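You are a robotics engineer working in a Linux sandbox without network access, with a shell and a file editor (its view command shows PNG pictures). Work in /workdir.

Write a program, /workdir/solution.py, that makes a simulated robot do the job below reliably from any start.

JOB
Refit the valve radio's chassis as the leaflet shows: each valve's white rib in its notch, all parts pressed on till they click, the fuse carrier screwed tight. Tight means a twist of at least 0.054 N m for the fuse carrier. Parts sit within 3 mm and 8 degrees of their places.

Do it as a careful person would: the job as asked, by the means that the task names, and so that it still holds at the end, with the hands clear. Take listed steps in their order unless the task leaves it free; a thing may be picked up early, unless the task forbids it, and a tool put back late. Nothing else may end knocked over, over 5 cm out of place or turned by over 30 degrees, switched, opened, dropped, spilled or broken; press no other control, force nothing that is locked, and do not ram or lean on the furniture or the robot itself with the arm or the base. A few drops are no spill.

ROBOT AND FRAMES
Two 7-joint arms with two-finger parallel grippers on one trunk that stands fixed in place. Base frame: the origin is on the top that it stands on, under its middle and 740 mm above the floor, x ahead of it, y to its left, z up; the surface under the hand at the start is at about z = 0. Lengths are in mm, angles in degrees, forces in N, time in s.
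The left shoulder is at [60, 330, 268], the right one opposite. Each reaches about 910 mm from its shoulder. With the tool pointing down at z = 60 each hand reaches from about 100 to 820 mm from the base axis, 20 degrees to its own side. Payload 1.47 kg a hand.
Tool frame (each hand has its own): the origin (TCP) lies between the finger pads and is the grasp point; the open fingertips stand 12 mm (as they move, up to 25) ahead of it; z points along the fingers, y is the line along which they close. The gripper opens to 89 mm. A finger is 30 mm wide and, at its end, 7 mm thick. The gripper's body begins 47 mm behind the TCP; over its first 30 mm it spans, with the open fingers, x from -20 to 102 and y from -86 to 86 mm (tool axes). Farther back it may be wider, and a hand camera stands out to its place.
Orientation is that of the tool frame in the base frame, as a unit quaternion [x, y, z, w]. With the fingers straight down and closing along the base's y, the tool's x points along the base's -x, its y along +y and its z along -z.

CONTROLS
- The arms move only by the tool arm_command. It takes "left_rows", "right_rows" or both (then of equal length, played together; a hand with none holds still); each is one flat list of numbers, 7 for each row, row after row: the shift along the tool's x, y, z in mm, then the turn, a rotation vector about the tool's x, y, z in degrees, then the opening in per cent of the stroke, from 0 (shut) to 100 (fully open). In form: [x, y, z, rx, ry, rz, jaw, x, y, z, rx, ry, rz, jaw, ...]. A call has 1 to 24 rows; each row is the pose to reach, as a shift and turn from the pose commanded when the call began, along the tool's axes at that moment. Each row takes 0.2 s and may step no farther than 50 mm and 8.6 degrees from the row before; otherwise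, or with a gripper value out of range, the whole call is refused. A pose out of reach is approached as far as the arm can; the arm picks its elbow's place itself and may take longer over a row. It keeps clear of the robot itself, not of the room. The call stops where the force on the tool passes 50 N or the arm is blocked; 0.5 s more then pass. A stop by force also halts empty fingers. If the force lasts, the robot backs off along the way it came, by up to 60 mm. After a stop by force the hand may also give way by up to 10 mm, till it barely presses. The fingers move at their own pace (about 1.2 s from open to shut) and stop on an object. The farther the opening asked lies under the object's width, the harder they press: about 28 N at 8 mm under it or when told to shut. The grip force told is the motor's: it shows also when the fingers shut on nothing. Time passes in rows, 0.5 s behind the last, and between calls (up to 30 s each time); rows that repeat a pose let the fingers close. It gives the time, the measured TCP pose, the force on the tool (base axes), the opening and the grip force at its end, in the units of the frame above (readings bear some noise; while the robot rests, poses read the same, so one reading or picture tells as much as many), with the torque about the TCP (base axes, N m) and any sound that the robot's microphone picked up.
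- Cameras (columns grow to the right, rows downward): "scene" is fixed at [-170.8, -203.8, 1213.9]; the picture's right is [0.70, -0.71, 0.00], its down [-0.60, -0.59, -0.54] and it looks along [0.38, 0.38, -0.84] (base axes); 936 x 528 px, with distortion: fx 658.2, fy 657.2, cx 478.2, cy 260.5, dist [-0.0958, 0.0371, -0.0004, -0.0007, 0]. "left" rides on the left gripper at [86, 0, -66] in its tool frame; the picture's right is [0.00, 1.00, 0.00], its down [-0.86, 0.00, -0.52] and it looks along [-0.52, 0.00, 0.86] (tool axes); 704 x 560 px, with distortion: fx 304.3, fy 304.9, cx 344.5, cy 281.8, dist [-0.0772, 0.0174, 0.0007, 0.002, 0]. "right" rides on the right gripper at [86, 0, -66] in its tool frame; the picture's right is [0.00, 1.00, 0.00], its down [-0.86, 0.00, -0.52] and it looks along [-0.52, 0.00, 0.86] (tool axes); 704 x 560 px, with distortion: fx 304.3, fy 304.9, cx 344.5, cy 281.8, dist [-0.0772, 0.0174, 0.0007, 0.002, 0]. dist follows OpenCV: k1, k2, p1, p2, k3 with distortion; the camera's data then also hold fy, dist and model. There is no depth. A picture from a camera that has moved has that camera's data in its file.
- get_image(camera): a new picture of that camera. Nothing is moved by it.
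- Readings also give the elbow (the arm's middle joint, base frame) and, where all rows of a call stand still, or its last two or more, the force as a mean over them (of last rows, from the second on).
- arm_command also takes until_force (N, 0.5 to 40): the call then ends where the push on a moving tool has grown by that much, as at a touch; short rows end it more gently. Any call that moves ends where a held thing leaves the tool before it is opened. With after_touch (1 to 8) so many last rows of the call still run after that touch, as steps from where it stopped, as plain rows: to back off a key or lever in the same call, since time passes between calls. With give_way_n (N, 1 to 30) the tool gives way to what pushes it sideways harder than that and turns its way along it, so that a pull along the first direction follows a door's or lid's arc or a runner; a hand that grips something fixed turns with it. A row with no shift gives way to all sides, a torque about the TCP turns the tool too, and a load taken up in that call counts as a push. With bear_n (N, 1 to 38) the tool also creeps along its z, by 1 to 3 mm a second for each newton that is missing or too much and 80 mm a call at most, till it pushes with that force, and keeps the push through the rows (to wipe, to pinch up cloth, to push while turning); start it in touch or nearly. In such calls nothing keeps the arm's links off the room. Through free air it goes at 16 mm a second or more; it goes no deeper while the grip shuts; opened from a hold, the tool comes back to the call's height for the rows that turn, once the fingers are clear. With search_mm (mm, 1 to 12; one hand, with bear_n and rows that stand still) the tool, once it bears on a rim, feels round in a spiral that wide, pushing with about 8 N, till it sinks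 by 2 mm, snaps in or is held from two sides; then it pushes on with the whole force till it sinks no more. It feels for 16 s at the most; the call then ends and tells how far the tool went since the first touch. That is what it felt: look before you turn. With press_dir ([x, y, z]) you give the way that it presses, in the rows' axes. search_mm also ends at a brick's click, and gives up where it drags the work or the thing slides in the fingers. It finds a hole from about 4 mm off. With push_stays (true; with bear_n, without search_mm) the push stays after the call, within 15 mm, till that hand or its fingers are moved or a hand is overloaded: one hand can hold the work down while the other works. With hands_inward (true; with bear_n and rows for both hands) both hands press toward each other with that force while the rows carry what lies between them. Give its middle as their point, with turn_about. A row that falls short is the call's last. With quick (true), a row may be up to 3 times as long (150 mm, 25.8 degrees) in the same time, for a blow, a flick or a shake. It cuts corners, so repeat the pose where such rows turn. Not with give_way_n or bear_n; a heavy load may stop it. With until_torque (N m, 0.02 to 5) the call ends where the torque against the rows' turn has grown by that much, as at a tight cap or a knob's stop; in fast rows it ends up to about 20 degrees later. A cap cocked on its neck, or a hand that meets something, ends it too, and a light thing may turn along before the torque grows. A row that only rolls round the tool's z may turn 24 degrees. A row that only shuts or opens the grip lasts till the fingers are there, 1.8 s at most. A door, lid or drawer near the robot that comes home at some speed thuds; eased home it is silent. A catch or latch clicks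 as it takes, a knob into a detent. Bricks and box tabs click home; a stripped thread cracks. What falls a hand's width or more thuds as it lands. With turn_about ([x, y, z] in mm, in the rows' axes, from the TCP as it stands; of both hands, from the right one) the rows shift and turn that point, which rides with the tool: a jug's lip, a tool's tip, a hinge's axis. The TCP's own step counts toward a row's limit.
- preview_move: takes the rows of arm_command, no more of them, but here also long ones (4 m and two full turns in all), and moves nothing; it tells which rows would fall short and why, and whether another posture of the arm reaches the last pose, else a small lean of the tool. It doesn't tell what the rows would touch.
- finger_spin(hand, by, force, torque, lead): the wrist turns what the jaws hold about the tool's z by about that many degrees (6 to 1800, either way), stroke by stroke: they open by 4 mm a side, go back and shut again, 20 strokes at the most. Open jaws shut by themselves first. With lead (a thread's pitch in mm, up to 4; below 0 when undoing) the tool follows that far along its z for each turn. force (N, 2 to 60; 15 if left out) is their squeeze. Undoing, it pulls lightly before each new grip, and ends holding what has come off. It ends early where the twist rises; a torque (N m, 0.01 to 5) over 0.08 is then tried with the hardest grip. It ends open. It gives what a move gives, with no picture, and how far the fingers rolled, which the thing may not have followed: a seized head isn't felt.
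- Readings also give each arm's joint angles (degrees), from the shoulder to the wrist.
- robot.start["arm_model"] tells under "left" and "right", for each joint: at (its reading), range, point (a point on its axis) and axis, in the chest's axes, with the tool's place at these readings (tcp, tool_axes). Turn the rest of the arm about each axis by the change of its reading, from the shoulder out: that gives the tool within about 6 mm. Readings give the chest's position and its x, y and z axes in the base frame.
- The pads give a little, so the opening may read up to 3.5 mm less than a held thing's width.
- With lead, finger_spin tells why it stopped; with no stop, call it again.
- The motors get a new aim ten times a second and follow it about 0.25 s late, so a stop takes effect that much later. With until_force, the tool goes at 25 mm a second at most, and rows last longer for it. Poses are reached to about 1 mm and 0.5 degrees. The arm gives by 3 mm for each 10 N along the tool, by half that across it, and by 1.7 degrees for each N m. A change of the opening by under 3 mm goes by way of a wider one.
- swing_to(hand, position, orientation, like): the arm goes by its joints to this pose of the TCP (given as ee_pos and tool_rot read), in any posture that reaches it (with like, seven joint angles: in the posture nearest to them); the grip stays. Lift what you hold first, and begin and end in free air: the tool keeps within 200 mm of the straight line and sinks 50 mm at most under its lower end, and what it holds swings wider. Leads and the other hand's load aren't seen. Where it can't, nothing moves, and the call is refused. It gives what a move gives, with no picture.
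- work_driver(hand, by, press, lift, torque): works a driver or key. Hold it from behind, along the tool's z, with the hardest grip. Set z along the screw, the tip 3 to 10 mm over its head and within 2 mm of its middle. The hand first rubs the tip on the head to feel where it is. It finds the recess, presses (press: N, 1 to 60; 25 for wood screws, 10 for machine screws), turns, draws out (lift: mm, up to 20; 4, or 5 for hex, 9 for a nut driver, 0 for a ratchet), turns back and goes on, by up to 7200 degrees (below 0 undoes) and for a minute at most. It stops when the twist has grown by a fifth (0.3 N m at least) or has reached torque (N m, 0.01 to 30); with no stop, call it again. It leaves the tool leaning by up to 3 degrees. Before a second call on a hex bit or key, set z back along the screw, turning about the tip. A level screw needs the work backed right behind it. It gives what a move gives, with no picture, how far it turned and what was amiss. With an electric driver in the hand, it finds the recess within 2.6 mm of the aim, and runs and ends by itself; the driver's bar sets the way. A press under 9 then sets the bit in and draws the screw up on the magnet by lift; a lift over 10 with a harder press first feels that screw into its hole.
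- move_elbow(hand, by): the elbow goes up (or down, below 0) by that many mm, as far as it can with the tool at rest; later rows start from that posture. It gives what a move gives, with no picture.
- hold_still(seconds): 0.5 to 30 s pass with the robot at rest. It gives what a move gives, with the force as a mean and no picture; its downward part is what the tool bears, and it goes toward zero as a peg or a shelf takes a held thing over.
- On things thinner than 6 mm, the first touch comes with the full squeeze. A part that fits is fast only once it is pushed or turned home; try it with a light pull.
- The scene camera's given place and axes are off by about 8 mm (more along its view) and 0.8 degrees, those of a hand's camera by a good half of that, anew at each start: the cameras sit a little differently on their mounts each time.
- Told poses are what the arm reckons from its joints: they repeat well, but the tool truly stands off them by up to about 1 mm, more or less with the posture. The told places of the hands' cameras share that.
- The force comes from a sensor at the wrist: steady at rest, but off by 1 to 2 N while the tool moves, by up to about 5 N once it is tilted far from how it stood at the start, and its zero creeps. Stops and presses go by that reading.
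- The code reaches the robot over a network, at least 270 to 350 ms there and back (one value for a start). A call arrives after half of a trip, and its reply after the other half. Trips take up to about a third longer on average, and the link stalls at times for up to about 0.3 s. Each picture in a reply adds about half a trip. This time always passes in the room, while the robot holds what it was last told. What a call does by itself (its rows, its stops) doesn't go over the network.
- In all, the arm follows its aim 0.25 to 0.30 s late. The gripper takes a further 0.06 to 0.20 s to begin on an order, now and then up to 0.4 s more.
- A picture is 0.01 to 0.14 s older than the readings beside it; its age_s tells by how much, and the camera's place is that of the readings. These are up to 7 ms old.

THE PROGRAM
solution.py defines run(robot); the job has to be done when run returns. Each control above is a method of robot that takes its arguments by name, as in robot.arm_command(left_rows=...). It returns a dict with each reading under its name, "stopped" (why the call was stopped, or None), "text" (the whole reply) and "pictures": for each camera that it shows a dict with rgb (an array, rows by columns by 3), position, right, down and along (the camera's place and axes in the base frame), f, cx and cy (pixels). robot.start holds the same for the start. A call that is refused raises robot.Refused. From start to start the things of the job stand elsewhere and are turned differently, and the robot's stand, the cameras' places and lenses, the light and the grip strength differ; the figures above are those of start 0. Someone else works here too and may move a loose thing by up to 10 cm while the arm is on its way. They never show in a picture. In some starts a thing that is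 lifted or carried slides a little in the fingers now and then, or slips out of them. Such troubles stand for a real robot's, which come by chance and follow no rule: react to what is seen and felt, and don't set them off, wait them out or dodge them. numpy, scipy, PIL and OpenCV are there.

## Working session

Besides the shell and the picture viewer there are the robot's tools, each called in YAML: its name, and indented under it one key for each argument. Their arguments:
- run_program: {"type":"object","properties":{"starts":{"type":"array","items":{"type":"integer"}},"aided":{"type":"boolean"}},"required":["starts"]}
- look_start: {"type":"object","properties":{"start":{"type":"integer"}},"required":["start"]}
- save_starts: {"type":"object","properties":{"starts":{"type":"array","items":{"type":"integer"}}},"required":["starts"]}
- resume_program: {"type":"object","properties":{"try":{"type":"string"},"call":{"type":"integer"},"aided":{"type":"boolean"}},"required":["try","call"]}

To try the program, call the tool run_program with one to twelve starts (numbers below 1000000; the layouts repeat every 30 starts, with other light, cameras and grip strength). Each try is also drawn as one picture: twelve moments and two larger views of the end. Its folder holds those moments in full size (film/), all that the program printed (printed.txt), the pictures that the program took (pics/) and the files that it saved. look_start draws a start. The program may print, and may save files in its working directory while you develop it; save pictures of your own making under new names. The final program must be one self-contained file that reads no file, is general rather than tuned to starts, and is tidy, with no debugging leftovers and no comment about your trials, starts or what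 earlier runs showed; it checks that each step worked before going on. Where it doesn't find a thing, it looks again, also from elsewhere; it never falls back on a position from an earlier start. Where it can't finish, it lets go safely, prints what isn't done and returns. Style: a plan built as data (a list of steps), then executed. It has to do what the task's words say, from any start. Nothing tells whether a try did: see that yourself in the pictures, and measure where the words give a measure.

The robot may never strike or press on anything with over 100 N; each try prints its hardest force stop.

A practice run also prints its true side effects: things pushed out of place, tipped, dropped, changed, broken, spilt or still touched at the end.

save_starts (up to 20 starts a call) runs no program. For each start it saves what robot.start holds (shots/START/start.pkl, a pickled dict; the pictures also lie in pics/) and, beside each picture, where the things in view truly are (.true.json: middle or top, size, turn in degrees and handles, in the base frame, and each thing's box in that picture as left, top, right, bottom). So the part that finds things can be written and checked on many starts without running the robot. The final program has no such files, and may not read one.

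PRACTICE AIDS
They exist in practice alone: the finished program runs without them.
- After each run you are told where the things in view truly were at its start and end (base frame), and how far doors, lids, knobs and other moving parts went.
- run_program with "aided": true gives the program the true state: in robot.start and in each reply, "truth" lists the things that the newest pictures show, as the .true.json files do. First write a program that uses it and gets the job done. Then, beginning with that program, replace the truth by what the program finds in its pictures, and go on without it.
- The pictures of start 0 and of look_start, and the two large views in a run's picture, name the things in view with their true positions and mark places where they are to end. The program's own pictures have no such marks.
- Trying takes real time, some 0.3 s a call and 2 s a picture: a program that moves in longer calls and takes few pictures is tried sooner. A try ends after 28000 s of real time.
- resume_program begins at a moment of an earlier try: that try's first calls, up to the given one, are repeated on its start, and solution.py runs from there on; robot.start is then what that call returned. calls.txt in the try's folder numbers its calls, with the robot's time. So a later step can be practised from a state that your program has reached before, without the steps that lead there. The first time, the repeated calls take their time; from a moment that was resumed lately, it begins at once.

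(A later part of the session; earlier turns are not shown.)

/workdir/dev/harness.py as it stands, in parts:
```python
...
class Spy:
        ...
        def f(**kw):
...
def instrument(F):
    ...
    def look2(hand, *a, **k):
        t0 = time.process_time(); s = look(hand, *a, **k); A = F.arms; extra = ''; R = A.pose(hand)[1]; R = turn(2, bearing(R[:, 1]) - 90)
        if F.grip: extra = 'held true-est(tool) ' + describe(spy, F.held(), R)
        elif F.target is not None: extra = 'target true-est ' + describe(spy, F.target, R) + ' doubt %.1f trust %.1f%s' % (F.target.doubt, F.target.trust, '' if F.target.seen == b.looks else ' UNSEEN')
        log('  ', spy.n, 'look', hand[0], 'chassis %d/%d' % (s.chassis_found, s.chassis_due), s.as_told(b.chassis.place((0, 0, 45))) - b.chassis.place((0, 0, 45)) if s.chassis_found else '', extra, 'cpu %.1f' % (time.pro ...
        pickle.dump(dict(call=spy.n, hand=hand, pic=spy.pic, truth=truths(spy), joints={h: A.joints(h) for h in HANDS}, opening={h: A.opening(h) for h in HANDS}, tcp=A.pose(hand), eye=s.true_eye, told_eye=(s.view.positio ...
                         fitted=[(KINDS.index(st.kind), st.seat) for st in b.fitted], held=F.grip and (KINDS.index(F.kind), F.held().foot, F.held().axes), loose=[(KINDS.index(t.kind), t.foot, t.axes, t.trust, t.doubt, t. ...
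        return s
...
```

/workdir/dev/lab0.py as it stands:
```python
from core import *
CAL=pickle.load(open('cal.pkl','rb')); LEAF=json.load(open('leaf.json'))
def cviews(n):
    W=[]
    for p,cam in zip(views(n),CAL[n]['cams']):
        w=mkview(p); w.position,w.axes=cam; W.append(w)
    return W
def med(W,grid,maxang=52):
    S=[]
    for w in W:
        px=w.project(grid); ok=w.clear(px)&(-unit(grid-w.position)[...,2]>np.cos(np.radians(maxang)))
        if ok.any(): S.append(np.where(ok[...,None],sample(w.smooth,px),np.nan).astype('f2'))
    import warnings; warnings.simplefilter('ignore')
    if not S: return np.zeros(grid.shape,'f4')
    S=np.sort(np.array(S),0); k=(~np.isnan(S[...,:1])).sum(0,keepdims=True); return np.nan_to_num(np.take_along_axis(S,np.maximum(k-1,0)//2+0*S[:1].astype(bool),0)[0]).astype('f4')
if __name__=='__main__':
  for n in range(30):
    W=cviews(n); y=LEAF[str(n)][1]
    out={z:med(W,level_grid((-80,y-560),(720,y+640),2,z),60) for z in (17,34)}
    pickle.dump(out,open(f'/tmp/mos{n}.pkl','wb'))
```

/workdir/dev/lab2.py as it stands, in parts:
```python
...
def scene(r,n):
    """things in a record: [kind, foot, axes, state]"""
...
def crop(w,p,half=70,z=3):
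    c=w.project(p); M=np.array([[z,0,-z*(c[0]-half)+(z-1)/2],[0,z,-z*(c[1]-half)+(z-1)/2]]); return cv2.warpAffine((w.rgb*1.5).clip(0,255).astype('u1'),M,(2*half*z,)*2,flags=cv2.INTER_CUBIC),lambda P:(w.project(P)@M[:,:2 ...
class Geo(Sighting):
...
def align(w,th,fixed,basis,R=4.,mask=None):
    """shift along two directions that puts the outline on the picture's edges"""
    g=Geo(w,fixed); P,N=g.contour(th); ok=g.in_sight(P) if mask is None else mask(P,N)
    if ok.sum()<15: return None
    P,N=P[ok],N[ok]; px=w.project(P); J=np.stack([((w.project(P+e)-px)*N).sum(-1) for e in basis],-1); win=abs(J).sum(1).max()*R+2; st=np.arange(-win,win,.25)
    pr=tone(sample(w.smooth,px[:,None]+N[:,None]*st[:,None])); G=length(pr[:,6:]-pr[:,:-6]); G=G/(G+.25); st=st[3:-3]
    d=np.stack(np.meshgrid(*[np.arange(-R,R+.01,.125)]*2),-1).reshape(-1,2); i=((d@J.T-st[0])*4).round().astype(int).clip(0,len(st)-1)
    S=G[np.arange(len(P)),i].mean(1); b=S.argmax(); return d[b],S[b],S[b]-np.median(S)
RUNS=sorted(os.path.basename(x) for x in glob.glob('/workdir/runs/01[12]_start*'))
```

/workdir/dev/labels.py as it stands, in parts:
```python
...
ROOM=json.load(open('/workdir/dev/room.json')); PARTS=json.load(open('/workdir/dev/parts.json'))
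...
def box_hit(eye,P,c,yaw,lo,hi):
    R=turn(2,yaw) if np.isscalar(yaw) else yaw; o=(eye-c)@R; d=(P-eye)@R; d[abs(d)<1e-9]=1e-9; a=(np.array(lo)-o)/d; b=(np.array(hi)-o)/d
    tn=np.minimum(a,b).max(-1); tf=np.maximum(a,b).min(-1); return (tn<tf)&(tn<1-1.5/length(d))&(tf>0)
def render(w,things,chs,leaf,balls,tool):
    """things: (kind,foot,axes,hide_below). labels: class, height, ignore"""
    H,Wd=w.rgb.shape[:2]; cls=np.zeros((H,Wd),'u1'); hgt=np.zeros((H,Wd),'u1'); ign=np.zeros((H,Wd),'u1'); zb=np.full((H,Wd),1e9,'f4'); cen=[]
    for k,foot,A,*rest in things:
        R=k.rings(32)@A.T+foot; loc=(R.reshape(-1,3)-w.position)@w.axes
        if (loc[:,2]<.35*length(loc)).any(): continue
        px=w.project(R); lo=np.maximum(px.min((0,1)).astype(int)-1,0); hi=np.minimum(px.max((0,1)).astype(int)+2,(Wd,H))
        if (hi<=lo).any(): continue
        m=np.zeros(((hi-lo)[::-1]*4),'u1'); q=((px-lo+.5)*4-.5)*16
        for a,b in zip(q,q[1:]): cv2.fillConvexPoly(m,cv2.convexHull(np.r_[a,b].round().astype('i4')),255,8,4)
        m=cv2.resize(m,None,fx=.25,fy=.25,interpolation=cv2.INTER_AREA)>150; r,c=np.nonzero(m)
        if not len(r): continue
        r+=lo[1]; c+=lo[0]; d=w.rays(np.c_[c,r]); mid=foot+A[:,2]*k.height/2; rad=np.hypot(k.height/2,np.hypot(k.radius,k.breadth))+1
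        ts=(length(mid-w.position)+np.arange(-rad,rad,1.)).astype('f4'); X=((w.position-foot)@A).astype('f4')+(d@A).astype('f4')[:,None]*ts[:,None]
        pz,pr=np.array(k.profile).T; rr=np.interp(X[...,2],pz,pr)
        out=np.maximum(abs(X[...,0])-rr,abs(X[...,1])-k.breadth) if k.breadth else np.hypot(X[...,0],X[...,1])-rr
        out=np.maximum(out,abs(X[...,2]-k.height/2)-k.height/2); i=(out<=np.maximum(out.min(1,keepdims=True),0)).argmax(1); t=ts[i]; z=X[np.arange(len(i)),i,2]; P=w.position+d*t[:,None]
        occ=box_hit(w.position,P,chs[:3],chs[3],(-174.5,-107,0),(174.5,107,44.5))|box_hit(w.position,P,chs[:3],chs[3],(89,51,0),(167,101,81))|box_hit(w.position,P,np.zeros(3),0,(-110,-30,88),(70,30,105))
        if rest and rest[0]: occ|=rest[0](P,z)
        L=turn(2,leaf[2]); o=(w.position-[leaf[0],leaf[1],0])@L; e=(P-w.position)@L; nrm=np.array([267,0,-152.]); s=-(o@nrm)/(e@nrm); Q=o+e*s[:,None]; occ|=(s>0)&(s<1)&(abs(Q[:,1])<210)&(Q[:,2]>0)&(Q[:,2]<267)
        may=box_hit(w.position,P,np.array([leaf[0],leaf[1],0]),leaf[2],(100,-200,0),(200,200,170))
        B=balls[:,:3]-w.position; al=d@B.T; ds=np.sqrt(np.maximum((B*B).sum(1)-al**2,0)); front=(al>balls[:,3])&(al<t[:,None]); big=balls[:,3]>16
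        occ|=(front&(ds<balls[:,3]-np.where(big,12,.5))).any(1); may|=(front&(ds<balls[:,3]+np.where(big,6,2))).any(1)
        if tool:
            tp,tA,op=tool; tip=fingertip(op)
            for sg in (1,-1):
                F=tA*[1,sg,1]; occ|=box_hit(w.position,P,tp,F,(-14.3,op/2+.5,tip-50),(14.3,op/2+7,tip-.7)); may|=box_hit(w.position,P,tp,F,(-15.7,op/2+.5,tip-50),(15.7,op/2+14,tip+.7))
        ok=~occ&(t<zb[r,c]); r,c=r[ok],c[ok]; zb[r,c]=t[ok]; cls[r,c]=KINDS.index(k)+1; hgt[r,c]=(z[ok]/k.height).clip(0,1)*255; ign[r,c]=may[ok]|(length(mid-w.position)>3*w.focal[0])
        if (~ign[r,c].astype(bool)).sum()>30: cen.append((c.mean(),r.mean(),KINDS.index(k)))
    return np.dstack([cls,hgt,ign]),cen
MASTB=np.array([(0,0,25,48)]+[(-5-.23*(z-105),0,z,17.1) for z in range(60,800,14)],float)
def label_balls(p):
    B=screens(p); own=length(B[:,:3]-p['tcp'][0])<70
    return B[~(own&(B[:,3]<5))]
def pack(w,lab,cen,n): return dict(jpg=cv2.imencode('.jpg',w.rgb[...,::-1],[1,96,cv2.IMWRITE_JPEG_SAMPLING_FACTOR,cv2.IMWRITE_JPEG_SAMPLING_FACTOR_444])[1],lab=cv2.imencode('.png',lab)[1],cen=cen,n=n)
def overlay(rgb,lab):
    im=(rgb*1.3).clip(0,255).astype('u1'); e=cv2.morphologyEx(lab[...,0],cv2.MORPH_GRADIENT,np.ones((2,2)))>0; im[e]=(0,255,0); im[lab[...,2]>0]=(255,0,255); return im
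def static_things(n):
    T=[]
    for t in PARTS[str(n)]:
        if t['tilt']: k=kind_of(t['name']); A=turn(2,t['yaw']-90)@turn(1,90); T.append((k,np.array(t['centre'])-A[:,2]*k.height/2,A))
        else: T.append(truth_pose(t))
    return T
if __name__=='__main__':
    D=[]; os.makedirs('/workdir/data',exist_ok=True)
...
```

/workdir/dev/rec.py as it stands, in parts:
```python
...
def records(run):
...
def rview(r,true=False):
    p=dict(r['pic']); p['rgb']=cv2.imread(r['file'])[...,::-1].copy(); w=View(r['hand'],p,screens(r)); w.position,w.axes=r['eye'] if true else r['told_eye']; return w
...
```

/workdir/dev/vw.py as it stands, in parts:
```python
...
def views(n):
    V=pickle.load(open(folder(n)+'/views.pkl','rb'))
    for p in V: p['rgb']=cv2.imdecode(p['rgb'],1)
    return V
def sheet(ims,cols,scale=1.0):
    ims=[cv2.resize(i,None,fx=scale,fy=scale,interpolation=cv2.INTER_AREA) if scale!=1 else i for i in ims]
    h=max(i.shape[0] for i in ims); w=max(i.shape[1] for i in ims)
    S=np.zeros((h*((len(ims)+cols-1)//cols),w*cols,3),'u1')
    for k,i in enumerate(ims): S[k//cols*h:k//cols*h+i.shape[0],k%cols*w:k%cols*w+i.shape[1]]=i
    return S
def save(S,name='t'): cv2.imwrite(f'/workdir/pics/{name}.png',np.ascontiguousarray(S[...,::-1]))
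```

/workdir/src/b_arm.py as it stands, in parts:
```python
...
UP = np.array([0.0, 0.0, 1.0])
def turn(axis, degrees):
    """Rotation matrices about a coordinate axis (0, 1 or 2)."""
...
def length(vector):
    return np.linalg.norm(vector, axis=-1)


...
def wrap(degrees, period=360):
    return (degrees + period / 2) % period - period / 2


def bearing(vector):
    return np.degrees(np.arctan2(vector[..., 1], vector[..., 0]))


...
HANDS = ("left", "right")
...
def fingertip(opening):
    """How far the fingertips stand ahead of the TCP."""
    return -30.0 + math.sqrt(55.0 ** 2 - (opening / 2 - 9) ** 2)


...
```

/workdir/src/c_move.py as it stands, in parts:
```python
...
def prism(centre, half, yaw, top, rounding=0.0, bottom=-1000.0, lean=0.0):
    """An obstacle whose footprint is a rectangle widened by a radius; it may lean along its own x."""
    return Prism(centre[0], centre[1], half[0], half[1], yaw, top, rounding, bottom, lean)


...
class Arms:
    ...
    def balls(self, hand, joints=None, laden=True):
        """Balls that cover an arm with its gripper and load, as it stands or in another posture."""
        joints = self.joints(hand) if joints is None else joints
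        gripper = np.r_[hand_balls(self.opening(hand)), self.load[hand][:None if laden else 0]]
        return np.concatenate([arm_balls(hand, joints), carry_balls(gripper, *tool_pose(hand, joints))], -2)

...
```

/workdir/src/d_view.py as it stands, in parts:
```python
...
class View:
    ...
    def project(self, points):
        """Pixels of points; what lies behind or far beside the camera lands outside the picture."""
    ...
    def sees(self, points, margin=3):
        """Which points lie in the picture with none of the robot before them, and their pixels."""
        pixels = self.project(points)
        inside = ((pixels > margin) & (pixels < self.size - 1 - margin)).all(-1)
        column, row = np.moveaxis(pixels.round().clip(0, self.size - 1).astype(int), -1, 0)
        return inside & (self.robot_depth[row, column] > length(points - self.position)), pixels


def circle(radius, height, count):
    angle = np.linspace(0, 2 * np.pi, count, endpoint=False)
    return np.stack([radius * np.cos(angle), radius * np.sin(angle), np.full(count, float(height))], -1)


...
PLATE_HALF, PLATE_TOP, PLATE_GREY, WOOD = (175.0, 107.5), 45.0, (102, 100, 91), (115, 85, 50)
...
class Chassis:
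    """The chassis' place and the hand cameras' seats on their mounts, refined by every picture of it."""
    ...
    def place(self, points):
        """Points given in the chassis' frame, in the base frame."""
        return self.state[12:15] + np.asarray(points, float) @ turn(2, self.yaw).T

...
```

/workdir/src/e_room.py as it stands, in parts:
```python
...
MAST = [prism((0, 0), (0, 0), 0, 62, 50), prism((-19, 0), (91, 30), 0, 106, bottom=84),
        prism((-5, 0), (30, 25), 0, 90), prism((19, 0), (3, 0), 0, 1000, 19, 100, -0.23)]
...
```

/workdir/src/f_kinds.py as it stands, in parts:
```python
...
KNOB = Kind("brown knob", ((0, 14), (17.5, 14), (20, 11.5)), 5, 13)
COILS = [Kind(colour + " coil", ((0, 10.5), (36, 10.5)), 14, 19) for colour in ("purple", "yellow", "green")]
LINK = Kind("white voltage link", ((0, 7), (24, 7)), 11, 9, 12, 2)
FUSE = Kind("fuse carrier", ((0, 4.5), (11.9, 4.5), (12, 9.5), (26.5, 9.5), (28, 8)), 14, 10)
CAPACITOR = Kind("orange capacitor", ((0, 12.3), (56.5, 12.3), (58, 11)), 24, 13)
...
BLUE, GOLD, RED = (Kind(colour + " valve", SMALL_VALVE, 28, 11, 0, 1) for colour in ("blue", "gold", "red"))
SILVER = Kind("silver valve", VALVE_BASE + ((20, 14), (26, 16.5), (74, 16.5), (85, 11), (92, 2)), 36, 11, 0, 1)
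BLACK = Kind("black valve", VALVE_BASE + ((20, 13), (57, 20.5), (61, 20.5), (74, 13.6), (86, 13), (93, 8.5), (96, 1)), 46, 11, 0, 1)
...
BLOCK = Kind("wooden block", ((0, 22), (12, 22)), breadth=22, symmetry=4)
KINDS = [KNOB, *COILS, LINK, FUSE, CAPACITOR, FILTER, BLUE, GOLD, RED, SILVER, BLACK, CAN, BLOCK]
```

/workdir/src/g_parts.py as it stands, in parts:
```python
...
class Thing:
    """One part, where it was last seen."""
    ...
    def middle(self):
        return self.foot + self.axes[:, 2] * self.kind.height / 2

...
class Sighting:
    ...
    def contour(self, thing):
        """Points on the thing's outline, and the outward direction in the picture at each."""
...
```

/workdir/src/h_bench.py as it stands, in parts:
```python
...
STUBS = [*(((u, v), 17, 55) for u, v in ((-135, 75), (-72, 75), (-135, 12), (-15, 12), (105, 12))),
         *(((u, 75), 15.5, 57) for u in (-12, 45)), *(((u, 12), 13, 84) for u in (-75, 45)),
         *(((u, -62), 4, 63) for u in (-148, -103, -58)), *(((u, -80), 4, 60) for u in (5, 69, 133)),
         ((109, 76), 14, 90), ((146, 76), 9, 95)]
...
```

```bash
cd /workdir/dev; cat > t15.py <<'E'
from lab2 import *
ims=[]
for run in sys.argv[1:]:
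    n=int(run.split('start')[1]); R=records(run)
    for r in R:
        if r['phase']!='pick' or r['held'] or r['eye'][0][2]>230: continue
        T,C,odd=scene(r,n); k,f,A,st=min(T,key=lambda u:length(u[1]-r['tcp'][0]))
        if length((f-r['tcp'][0])[:2])>30 or k is KNOB: continue
        w=rview(r); yaw=bearing(r['tcp'][1][:,1])-90; B=turn(2,yaw).T[:2]; a=align(w,Thing(k,f,A),MAST,B,5)
        print(r['call'],r['hand'][0],k.name[:8],f[:2],'yaw %4.0f pitch %2.0f'%(yaw,np.degrees(np.arccos(-r['tcp'][1][2,2]))),'tool',a[0],'base',(a[0]@B)[:2],'%.2f %.2f'%a[1:],r['found'])
        th=Thing(k,f+a[0]@B,A); im,pr=crop(w,th.middle,int(30+k.height*.9),2); P,_=Geo(w,MAST).contour(th)
        for p in pr(P[::2]): cv2.circle(im,tuple((p*8).round().astype(int).tolist()),6,(0,255,0),-1,8,3)
        ims.append(cv2.resize(im,(200,200),interpolation=cv2.INTER_AREA))
save(sheet(ims,9))
E
python3 t15.py 012_start92
```

```text
113 l purple c [163.91 479.37] yaw -135 pitch 15 tool [1.5  1.12] base [-0.27 -1.86] 0.60 0.27 116
115 l purple c [163.91 479.37] yaw -135 pitch 15 tool [1.5  0.88] base [-0.43 -1.68] 0.59 0.34 0
119 l purple c [163.91 479.37] yaw -105 pitch 15 tool [1.75 0.  ] base [-0.46 -1.69] 0.61 0.27 200
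121 l purple c [163.91 479.37] yaw -105 pitch 15 tool [1.88 0.  ] base [-0.48 -1.81] 0.64 0.38 56
125 l purple c [163.91 479.37] yaw  -75 pitch 15 tool [ 1.88 -1.  ] base [-0.49 -2.07] 0.58 0.25 139
127 l purple c [163.91 479.37] yaw  -75 pitch 15 tool [ 1.75 -0.75] base [-0.26 -1.89] 0.62 0.35 55
131 l purple c [163.91 479.37] yaw -165 pitch 15 tool [0.62 1.62] base [-0.18 -1.73] 0.57 0.25 0
133 l purple c [163.91 479.37] yaw -165 pitch 15 tool [0.25 1.5 ] base [ 0.15 -1.51] 0.56 0.32 0
139 l purple c [163.91 479.37] yaw -240 pitch 15 tool [-0.88  0.5 ] base [ 0.01 -1.01] 0.50 0.22 0
145 l purple c [163.91 479.37] yaw   90 pitch 15 tool [-1.38 -0.12] base [ 0.12 -1.38] 0.51 0.23 0
151 l purple c [163.91 479.37] yaw   15 pitch 15 tool [ 0.25 -1.88] base [ 0.72 -1.75] 0.51 0.23 0
157 l purple c [163.91 479.37] yaw   45 pitch 15 tool [-1.   -1.62] base [ 0.44 -1.86] 0.51 0.23 0
161 l yellow c [243.3  531.26] yaw   15 pitch  0 tool [-0.12 -2.5 ] base [ 0.52 -2.45] 0.53 0.17 67
163 l yellow c [243.3  531.26] yaw   15 pitch  0 tool [-0.12 -2.12] base [ 0.43 -2.08] 0.56 0.30 0
167 l yellow c [243.3  531.26] yaw  -15 pitch  0 tool [ 1.75 -2.62] base [ 1.01 -2.99] 0.53 0.17 166
169 l yellow c [243.3  531.26] yaw  -15 pitch  0 tool [ 1.12 -2.  ] base [ 0.57 -2.22] 0.53 0.25 0
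173 l yellow c [243.3  531.26] yaw  -45 pitch  0 tool [ 2.25 -1.62] base [ 0.45 -2.74] 0.51 0.15 127
175 l yellow c [243.3  531.26] yaw  -45 pitch  0 tool [ 2.   -1.38] base [ 0.45 -2.39] 0.54 0.26 0
179 l yellow c [245. 531.] yaw -120 pitch  0 tool [ 3.25 -0.5 ] base [-2.05 -2.57] 0.55 0.19 158
181 l yellow c [245. 531.] yaw -120 pitch  0 tool [ 3.25 -0.88] base [-2.39 -2.37] 0.47 0.23 0
198 l green co [225. 365.] yaw -180 pitch 15 tool [1.62 1.38] base [-1.62 -1.38] 0.56 0.23 61
200 l green co [225. 365.] yaw -180 pitch 15 tool [1.38 0.88] base [-1.37 -0.88] 0.62 0.34 0
219 l fuse car [178. 345.] yaw -165 pitch 30 tool [2.75 0.25] base [-2.59 -0.96] 0.74 0.46 0
233 l fuse car [271. 542.] yaw -150 pitch  0 tool [2.12 0.5 ] base [-1.59 -1.49] 0.72 0.40 93
235 l fuse car [271. 542.] yaw -150 pitch  0 tool [2.62 0.12] base [-2.21 -1.42] 0.73 0.49 0
254 l white vo [578. -14.] yaw -251 pitch 15 tool [-2.62  3.  ] base [-1.97 -3.46] 0.60 0.38 120
256 l white vo [578. -14.] yaw -251 pitch 15 tool [-0.25  3.12] base [-2.87 -1.26] 0.50 0.28 0
281 l white vo [270. 540.] yaw -128 pitch  0 tool [ 3.88 -0.5 ] base [-2.78 -2.74] 0.59 0.34 178
283 l white vo [270. 540.] yaw -128 pitch  0 tool [ 3.38 -0.75] base [-2.65 -2.22] 0.42 0.21 0
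302 l orange c [ 358. -143.] yaw -195 pitch  0 tool [1.62 2.  ] base [-2.09 -1.51] 0.65 0.42 54
330 l orange c [ 426. -270.] yaw -180 pitch  0 tool [2.88 1.25] base [-2.88 -1.25] 0.65 0.39 0
349 l orange c [271. 541.] yaw  -90 pitch  0 tool [ 2.   -1.62] base [-1.62 -2.  ] 0.68 0.43 0
376 l orange c [ 331. -121.] yaw   75 pitch  0 tool [-3.    2.25] base [-2.94 -2.32] 0.51 0.31 0
404 l orange c [269. 539.] yaw -135 pitch  0 tool [ 3.38 -0.5 ] base [-2.74 -2.03] 0.67 0.44 60
431 l orange c [ 328. -121.] yaw   30 pitch  0 tool [-2.62  0.12] base [-2.34 -1.2 ] 0.56 0.36 79
451 l square f [255. -71.] yaw   44 pitch  0 tool [-3.75  0.  ] base [-2.71 -2.6 ] 0.39 0.21 69
471 l square f [ 354. -208.] yaw -230 pitch  0 tool [0.25 3.62] base [-2.94 -2.13] 0.35 0.14 0
490 l blue val [331. 457.] yaw -174 pitch  0 tool [2.75 1.25] base [-2.61 -1.53] 0.57 0.31 48
537 l gold val [ 266. -118.] yaw  -30 pitch  0 tool [ 0.62 -2.38] base [-0.65 -2.37] 0.54 0.31 41
557 l red valv [454. 438.] yaw  -99 pitch 15 tool [ 3.   -2.12] base [-2.56 -2.63] 0.58 0.29 0
576 l silver v [554. 577.] yaw -219 pitch  0 tool [1.12 2.62] base [-2.53 -1.33] 0.48 0.20 0
596 l black va [237. 650.] yaw -161 pitch  0 tool [4.25 0.88] base [-3.74 -2.2 ] 0.60 0.30 0
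638 l black va [227. 561.] yaw -241 pitch  0 tool [1.62 2.38] base [-2.86  0.29] 0.50 0.24 0
665 l black va [360. 410.] yaw   78 pitch  0 tool [-0.5   0.88] base [-0.96 -0.31] 0.52 0.23 40
705 l screenin [ 136. -137.] yaw  -30 pitch 15 tool [-3.88 -2.38] base [-4.54 -0.12] 0.43 0.22 0
725 l screenin [ 421. -182.] yaw -195 pitch  0 tool [1.12 3.  ] base [-1.86 -2.61] 0.49 0.25 0
```

```bash
cd /workdir/dev; cat > t16.py <<'E'
from lab2 import *
ims=[]; C_=[]
for run in RUNS[2:]:
    n=int(run.split('start')[1]); R=records(run)
    for r in R:
        if r['phase']!='pick' or r['held'] or r['eye'][0][2]>260: continue
        T,C,odd=scene(r,n); k,f,A,st=min(T,key=lambda u:length(u[1]-r['tcp'][0]))
        if length((f-r['tcp'][0])[:2])>30 or k.symmetry!=1: continue
        C_.append((length(r['eye'][0]-f),r,k,f,A))
C_.sort(key=lambda c:c[0])
rel=lambda c:wrap(bearing(c[1]['eye'][0]-c[3])-bearing(c[4][:,0]))
sel=[c for c in C_ if abs(rel(c))<12][:6]+[c for c in C_ if 25<abs(rel(c))<110][:9]+[c for c in C_ if abs(rel(c))>130][:3]
for _,r,k,f,A in sel:
    w=rview(r); a=align(w,Thing(k,f,A),MAST,np.eye(3)[:2],5); f=f+np.r_[a[0],0]
    im,pr=crop(w,f+8*UP,30,5)
    box=np.array([(x,y,z) for x in (12.2,14.6) for y in (-1.6,1.6) for z in (0,14)])@A.T+f
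    for p in pr(box): cv2.circle(im,tuple((p*8).round().astype(int).tolist()),10,(0,255,0),-1,8,3)
    ims.append(im)
save(sheet(ims,6))
E
python3 t16.py && echo ok
```

```text
ok
```

```bash
cd /workdir; for n in 95 101; do awk '/== fit orange/{p=1} /== (pick|set)/{p=0} p' runs/012_start$n/log.txt | grep -v -E "swing" | sed -e 's/; the commanded pose now lies on th//; s/true-est(tool)//; s/arm_c//; s/it sank and bears again, or is held from/SANK/' | cut -c1-170 | head -28; done
```

```text
== fit orange capacitor [340.7 155.1  45.0] tcp z 93.1
   303 look l chassis 172/205 [ 0.4  1.0 -0.3] held  [-1.2  0.0  0.1]  tilt 0 cpu 0.4
   304  l 655.6  [341.3 157.6 111.1] F [-0.1  0.4 -1.0] M -0.05 -0.02 -0.01 o 24.8 24.8 
   305 look l chassis 122/150 [ 0.2  0.7 -0.4] held  [-1.1 -0.6 -0.0]  tilt 0 cpu 0.2
   306  l 657.6  [341.2 156.3 111.0] F [-0.3  0.2 -1.2] M -0.02 -0.05 -0.02 o 24.8 24.9 
   307  l 659.3 {'until_force': 4} [341.4 156.2 103.9] F [-1.2  0.5 -0.6] M -0.08 -0.05 -0.01 o 24.8 25.1 TOUCH
   308  l 662.4 {'bear_n': 8, 'search_mm': 3} [339.9 156.6  98.4] F [ 0.0  0.4 -0.6] M -0.08 -0.13 0.0 o 24.8 25.1 SANK the left went: [-1.3, 0.8, -5.5]
   309  l 664.1 {'bear_n': 8} [340.1 156.7  97.6] F [-3.6  2.4  7.2] M 0.03 0.02 -0.01 o 24.8 25.0 
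   310  l 665.8 {'bear_n': 12} [340.1 156.6  97.4] F [-5.2  3.5 11.6] M 0.06 0.12 -0.01 o 24.8 24.8 
TROUBLE the orange capacitor does not click home
   311  l 667.5  [339.5 156.9 172.7] F [-0.6  0.0 -0.9] M 0.01 -0.12 -0.02 o 24.8 25.1 
== fit orange capacitor [340.7 155.1  45.0] tcp z 93.8
   330 look l chassis 174/232 [ 0.6  0.4 -0.4] held  [-0.8  0.1 -0.1]  tilt 1 cpu 0.5
   331  l 706.5  [341.4 155.0 111.4] F [-0.3  0.1 -0.9] M -0.02 -0.05 -0.01 o 24.8 25.3 
   332 look l chassis 148/206 [0.7 0.3 0.0] held  [-0.7  0.1  0.4]  tilt 1 cpu 0.2
   333  l 708.6  [342.4 155.9 111.6] F [ 0.0  0.0 -0.9] M 0.0 -0.01 0.0 o 24.8 25.4 
   334  l 710.2 {'until_force': 4} [341.4 155.5 105.0] F [-1.0  0.4 -0.4] M -0.05 -0.02 -0.01 o 24.8 25.2 TOUCH
   335  l 716.5 {'bear_n': 8, 'search_mm': 3} [340.3 155.2  98.6] F [-0.5  0.5  0.0] M 0.01 0.0 -0.01 o 24.8 24.8 SANK the left went: [-1.3, -0.3, -6.3]
   336  l 718.2 {'bear_n': 8} [340.4 155.2  98.2] F [-3.4  2.2  7.3] M 0.08 0.14 -0.02 o 24.8 24.8 
   337  l 719.9 {'bear_n': 12} [340.8 155.0  97.4] F [-4.9  3.9 11.1] M 0.07 0.13 -0.02 o 24.8 25.0 
TROUBLE the orange capacitor does not click home
   338  l 721.9  [339.8 155.6 172.9] F [-0.2  0.3 -1.2] M -0.04 -0.04 -0.02 o 24.8 24.6 
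== fit orange capacitor [340.7 155.1  45.0] tcp z 93.8
   357 look l chassis 172/228 [ 0.8  0.3 -0.3] held  [-0.8 -0.7  0.2]  tilt 0 cpu 0.4
   358  l 760.2  [341.7 156.0 111.4] F [ 0.0 -0.1 -1.0] M 0.0 -0.01 -0.01 o 24.8 24.7 
   359 look l chassis 142/203 [0.6 0.1 0.1] held  [-0.1 -0.1 -0.6]  tilt 0 cpu 0.2
   360  l 762.3  [341.8 156.0 111.6] F [-0.2 -0.1 -0.6] M 0.01 -0.04 -0.01 o 24.8 24.9 
   361  l 764.0 {'until_force': 4} [340.8 155.4 105.4] F [-0.6  0.0 -0.6] M -0.01 -0.01 0.0 o 24.8 24.9 TOUCH
== fit orange capacitor [279.4 120.1  45.8] tcp z 97.4
   256 look l chassis 126/184 [0.4 1.0 0.0] held  [-4.0  0.2 -0.6]  tilt 0 cpu 0.6
   257  l 564.2  [282.5 117.2 115.2] F [-0.7  0.4 -0.7] M 0.0 -0.1 -0.01 o 24.8 28.3 
   258 look l chassis 76/131 [0.3 0.8 0.3] held  [-2.6 -0.0  0.4]  tilt 0 cpu 0.2
   259  l 566.1  [281.9 118.5 116.4] F [-0.6  0.3 -0.4] M 0.0 -0.08 -0.01 o 24.8 28.1 
   260  l 567.7 {'until_force': 4} [281.9 118.2 108.8] F [-1.0  0.4  0.6] M -0.01 -0.1 -0.02 o 24.8 28.2 TOUCH
   261  l 574.2 {'bear_n': 8, 'search_mm': 3} [278.1 119.9 101.5] F [-0.2  0.3  0.6] M -0.05 -0.12 -0.01 o 24.8 27.6 SANK the left went: [-4.0, 2.1, -7.0]
   262  l 575.9 {'bear_n': 8} [278.3 119.7 101.1] F [-1.9  2.1  6.1] M 0.1 0.0 0.03 o 24.8 27.6 
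   263  l 577.5 {'bear_n': 12} [278.2 119.8  99.5] F [-3.1  3.2  9.6] M 0.14 0.04 -0.02 o 24.8 28.8 
TROUBLE the orange capacitor does not click home
   264  l 579.4  [277.2 120.5 177.8] F [-0.4  0.3 -0.6] M 0.01 -0.07 0.0 o 24.8 28.0 
== fit orange capacitor [279.5 120.2  45.8] tcp z 93.8
   282 look l chassis 179/226 [ 0.1  1.3 -0.0] held  [ 0.8  0.7 -1.8]  tilt 0 cpu 0.2
   283  l 610.4  [278.6 121.9 111.4] F [-0.5  0.3 -0.3] M 0.0 -0.08 0.01 o 24.8 27.6 
   284 look l chassis 120/174 [-0.1  1.5  0.5] held  [-0.1 -0.4 -1.4]  tilt 0 cpu 0.2
   285  l 612.3  [280.0 121.2 112.7] F [-0.4  0.4 -0.6] M -0.02 -0.07 0.0 o 24.8 27.9 
   286  l 613.9 {'until_force': 4} [279.6 120.7 105.7] F [-1.1  0.0  0.1] M 0.0 -0.07 0.0 o 24.8 27.6 TOUCH
   287  l 617.0 {'bear_n': 8, 'search_mm': 3} [277.9 120.2  99.7] F [-0.5  0.2  0.3] M -0.06 -0.08 0.0 o 24.8 27.7 SANK the left went: [-1.7, 0.0, -5.8]
   288  l 618.6 {'bear_n': 8} [278.1 120.0  99.3] F [-3.5  2.7  8.4] M 0.12 0.02 0.0 o 24.8 27.6 
   289  l 620.3 {'bear_n': 12} [278.2 119.9  98.8] F [-3.7  3.2 10.3] M 0.17 0.07 0.02 o 24.8 27.5 
TROUBLE the orange capacitor does not click home
   290  l 622.0  [277.0 120.9 173.1] F [-0.5  0.5 -0.6] M -0.05 -0.08 0.0 o 24.8 28.1 
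== fit orange capacitor [279.5 120.3  45.8] tcp z 94.3
   308 look l chassis 172/225 [ 0.4  0.7 -0.1] held  [-2.6  0.0 -6.8]  tilt 1 cpu 0.6
   309  l 654.8  [279.3 120.6 112.0] F [-0.5  0.2 -0.4] M 0.02 -0.07 0.0 o 24.8 27.5 
   310 look l chassis 127/170 [-0.1  0.5  0.1] held  [-1.9 -0.1 -6.5]  tilt 1 cpu 0.2
   311  l 656.6  [279.3 121.6 112.2] F [-0.5  0.1 -0.6] M 0.03 -0.07 -0.01 o 24.8 28.1 
   312  l 657.9 {'until_force': 4} [279.6 121.2 112.0] F [-0.9  0.3  0.4] M 0.0 -0.08 0.0 o 24.8 27.7 TOUCH
```

View /workdir/pics/t.png

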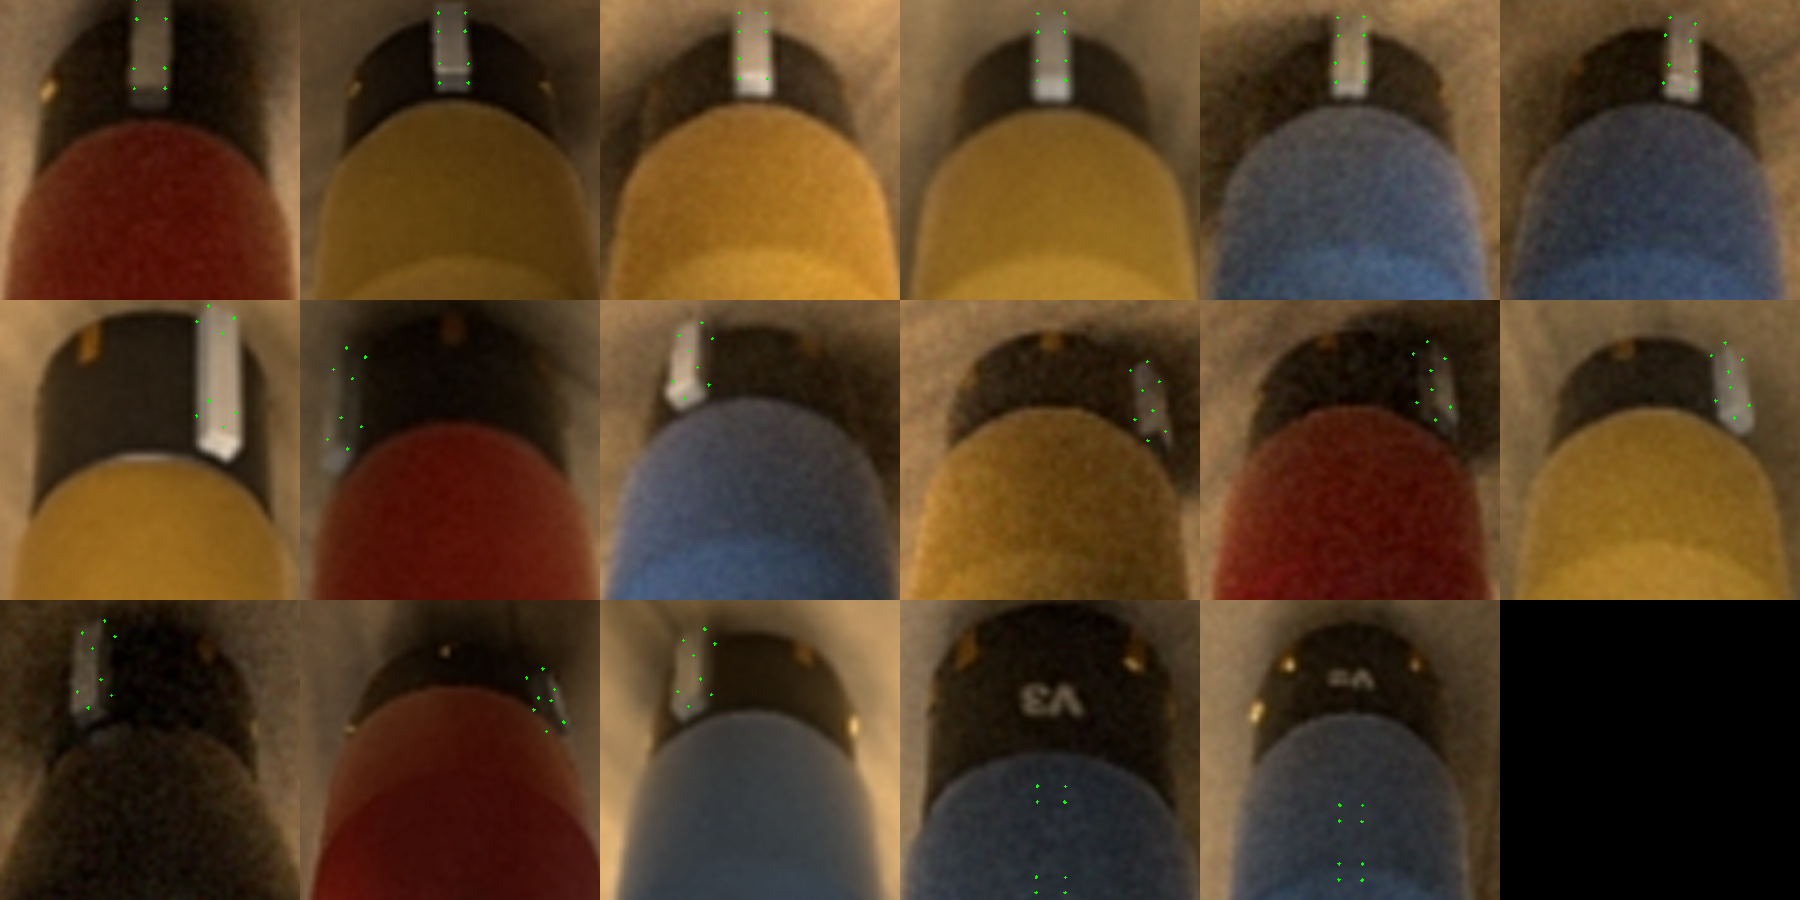

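```bash
cd /workdir/dev; python3 - <<'E'
s=open('labels.py').read()
s=s.replace("zb=np.full((H,Wd),1e9,'f4'); cen=[]","zb=np.full((H,Wd),1e9,'f4'); cen=[]; rib=np.zeros((H,Wd),bool); inst=np.full((H,Wd),-1)")
s=s.replace("for k,foot,A,*rest in things:","for ti,(k,foot,A,*rest) in enumerate(things):")
s=s.replace("def render(w,things,chs,leaf,balls,tool):","RIB=((11.5,-2,0),(15.2,2,17))\ndef render(w,things,chs,leaf,balls,tool,stubs=(),weights=None):")
# rib: extend the mask by the rib's pixels
s=s.replace("m=cv2.resize(m,None,fx=.25,fy=.25,interpolation=cv2.INTER_AREA)>150; r,c=np.nonzero(m)",
"""m=cv2.resize(m,None,fx=.25,fy=.25,interpolation=cv2.INTER_AREA)>150; mr=np.zeros_like(m)
        if k.symmetry==1:
            q=((w.project(np.array(list(itertools.product(*zip(*RIB))))@A.T+foot)-lo+.5)*4-.5)*16; mr=np.zeros(((hi-lo)[::-1]*4),'u1'); cv2.fillConvexPoly(mr,cv2.convexHull(q.round().astype('i4')),255,8,4); mr=cv2.resize(mr,None,fx=.25,fy=.25,interpolation=cv2.INTER_AREA)>130
        r,c=np.nonzero(m|mr); body,onrib=m[r,c],mr[r,c]""")
s=s.replace("lo=np.maximum(px.min((0,1)).astype(int)-1,0); hi=np.minimum(px.max((0,1)).astype(int)+2,(Wd,H))","lo=np.maximum(px.min((0,1)).astype(int)-10,0); hi=np.minimum(px.max((0,1)).astype(int)+11,(Wd,H))")
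s=s.replace("        occ=box_hit(w.position,P,chs[:3]","        if onrib.any(): onrib&=~body|box_hit(w.position,P+d*1.5,foot,A,*RIB)\n        occ=box_hit(w.position,P,chs[:3]")
s=s.replace("        B=balls[:,:3]-w.position;","""        for c0,rr0,top in stubs:
            if length((c0-foot)[:2])>6 and length((c0-foot)[:2])<250:
                occ|=box_hit(w.position,P,c0,0,(-.72*rr0,-.72*rr0,0),(.72*rr0,.72*rr0,top-2)); may|=box_hit(w.position,P,c0,0,(-rr0,-rr0,0),(rr0,rr0,top))
        B=balls[:,:3]-w.position;""")
s=s.replace("ok=~occ&(t<zb[r,c]); r,c=r[ok],c[ok];","ok=~occ&(t<zb[r,c]); rib[r[ok],c[ok]]=onrib[ok]; ok&=body; r,c=r[ok],c[ok]; inst[r,c]=ti;")
s=s.replace("cen.append((c.mean(),r.mean(),KINDS.index(k)))","cen.append((c.mean(),r.mean(),KINDS.index(k),weights[ti] if weights else 1))")
s=s.replace("return np.dstack([cls,hgt,ign]),cen","render.inst=inst; return np.dstack([cls,hgt,np.where(ign>0,0,1+rib).astype('u1')]),cen")
s=s.replace("im[lab[...,2]>0]=(255,0,255); return im","im[lab[...,2]==0]=(255,0,255); im[cv2.morphologyEx((lab[...,2]==2).astype('u1'),cv2.MORPH_GRADIENT,np.ones((2,2)))>0]=(255,0,0); return im")
s=s[:s.index("if __name__")]
open('labels.py','w').write(s)
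E
cat > lab3.py <<'E'
from lab2 import *
XY=np.eye(3)[:2]
SUNK={CAPACITOR:11.5,FUSE:10.5,LINK:7.5,**{k:9.5 for k in (BLUE,GOLD,RED,SILVER,BLACK)}}
def shift(w,T,fixed,off,R=2.5):
    """line the loose things up with the picture"""
    got=[]
    for u in T:
        if u[3] not in('loose','other'): continue
        u[1]=u[1]+off*(u[0] not in (KNOB,BLOCK) or u[3]=='other'); th=Thing(*u[:3])
        if 304/length(th.middle-w.position)>.95 and w.sees(th.middle[None])[0][0] and u[0] is not BLOCK:
            a=align(w,th,fixed,XY,R)
            if a and a[2]>.1 and abs(a[0]).max()<R-.1: u[1]=u[1]+np.r_[a[0],0]; got.append(a[0])
    return got
def survey_data(n):
    D=[]; C=Chassis(); C.state=CAL[n]['state']; fixed=MAST+[prism(C.place((0,0,0)),PLATE_HALF,C.yaw,45)]; W=list(zip(cviews(n),views(n))); got=[]
    for w,p in W: got+=shift(w,[[*u,'loose'] for u in static_things(n) if u[0] not in (KNOB,BLOCK)],fixed,np.zeros(3),4)
    off=np.r_[np.median(got,0),0] if len(got)>5 else np.zeros(3)
    for w,p in W:
        T=[[*u,'loose'] for u in static_things(n)]; shift(w,T,fixed,off)
        lab,cen=render(w,[u[:3] for u in T],CAL[n]['state'][12:],ROOM[str(n)]['leaf'],np.r_[label_balls(p),MASTB],(*p['tcp'],p['opening'][p['hand']]),[(C.place((*m,0)),r,t) for m,r,t in STUBS]); D.append(pack(w,lab,cen,n))
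    print(n,off,len(got),flush=True); pickle.dump(D,open(f'/workdir/data/s{n}.pkl','wb'))
def run_data(run,show=None):
    n=int(run.split('start')[1]); R=records(run); got={h:[] for h in HANDS}; D=[]; ims=[]
    for r in R:
        if r['phase']=='pick' and not r['held'] and r['eye'][0][2]<240:
            T,C,odd=scene(r,n); u=min(T,key=lambda u:length(u[1]-r['tcp'][0]))
            if u[0] is not KNOB: got[r['hand']]+=shift(rview(r),[u],MAST,np.zeros(3),5)
    offs={h:np.r_[np.median(got[h],0),0] if len(got[h])>3 else np.zeros(3) for h in HANDS}; last=None; prev=None
    for r in R:
        T,C,odd=scene(r,n); w=rview(r,r['found']>0); fixed=MAST+[prism(C.place((0,0,0)),PLATE_HALF,C.yaw,45)]; op=r['opening'][r['hand']]
        if odd: continue
        (p0,A0),(p1,A1)=r['told_eye'],(w.position,w.axes); Rm=A1@A0.T; fix=lambda p:p1+Rm@(p-p0); tp,tA=fix(r['tcp'][0]),Rm@r['tcp'][1]
        shift(w,T,fixed,offs[r['hand']]); balls=label_balls(r); own=length(balls[:,:3]-r['tcp'][0])<200; balls[own,:3]=p1+(balls[own,:3]-p0)@Rm.T
        covered=[u[1] for u in T if u[3]=='fitted']; stubs=[(C.place((*m,0)),rr,t) for m,rr,t in STUBS]; stubs=[s for s in stubs if not any(length((s[0]-f)[:2])<4 for f in covered)]
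        def draw():
            th=[(*u[:3],(lambda P,z,s=SUNK[u[0]]:z<s) if u[3]=='fitted' and u[0] in SUNK else None) for u in T]
            wt=[6 if u[3]=='held' or length((u[1]-tp)[:2])<30 else .5 if u[3]=='fitted' else 1 for u in T]
            return render(w,th,r['state'][12:],r['leaflet'],np.r_[balls,MASTB],(tp,tA,op),stubs,wt)
        for i,u in enumerate(T):
            if u[3]=='held':
                if any(u[0] is k for k in (KNOB,*COILS)) and length(u[1]-r['held'][1])<1e-6: pass
                else: u[1]=u[1]+offs[r['hand']]
                f=fix(u[1]); f=f-tA[:,1]*((f-tp)@tA[:,1]); u[1]=f; lab,_=draw(); inst=render.inst.copy(); grown=cv2.dilate(((inst==i)&(lab[...,2]>0)).astype('u1'),np.ones((3,3)))
                def mask(P,N):
                    px=w.project(P); c,rw=px.round().clip(0,w.size-1).astype(int).T; y=abs((P-tp)@tA[:,1]); z=(P-tp)@tA[:,2]
                    return (grown[rw,c]>0)&((y<op/2-1.5)|(z>fingertip(op)+3))
                B=turn(2,bearing(tA[:,1])-90).T[:2]*np.array([[1],[.4]]); a=align(w,Thing(*u[:3]),fixed,B,3,mask)
                if a and a[2]>.07 and abs(a[0]).max()<2.9: u[1]=u[1]+a[0]@B
        lab,cen=draw(); d=pack(w,lab,cen,n); near=[length((u[1]-tp)[:2])<30 for u in T]
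        d['w']=.6 if r['phase']=='survey' else 1.; d['up']=True; D.append(d)
        if show and r['call'] in show: ims.append(overlay(w.rgb,lab)[110:500,150:540])
    print(run,len(R),len(D),offs,flush=True)
    if show: return ims
    pickle.dump(D,open(f'/workdir/data/r{run}.pkl','wb'))
if __name__=='__main__':
    for a in sys.argv[1:]: survey_data(int(a)) if a.isdigit() else run_data(a)
E
cat > t17.py <<'E'
import lab3; from lab3 import *
R=records(sys.argv[1]); pick=[r for r in R if r['phase']!='survey'][int(sys.argv[2])::int(sys.argv[3])][:15]; calls=[r['call'] for r in pick]
_r=records; lab3.records=lambda run:[r for r in R if r['call'] in calls or r['phase']=='pick' and not r['held'] and r['eye'][0][2]<240]
save(sheet(run_data(sys.argv[1],calls),5))
E
time python3 t17.py 012_start102 2 8 && echo ok
```

```text
012_start102 43 43 {'left': array([-1.25, -1.62,  0.  ]), 'right': array([0., 0., 0.])}
ok
real	0m14.345s
user	0m25.897s
sys	0m1.321s
```

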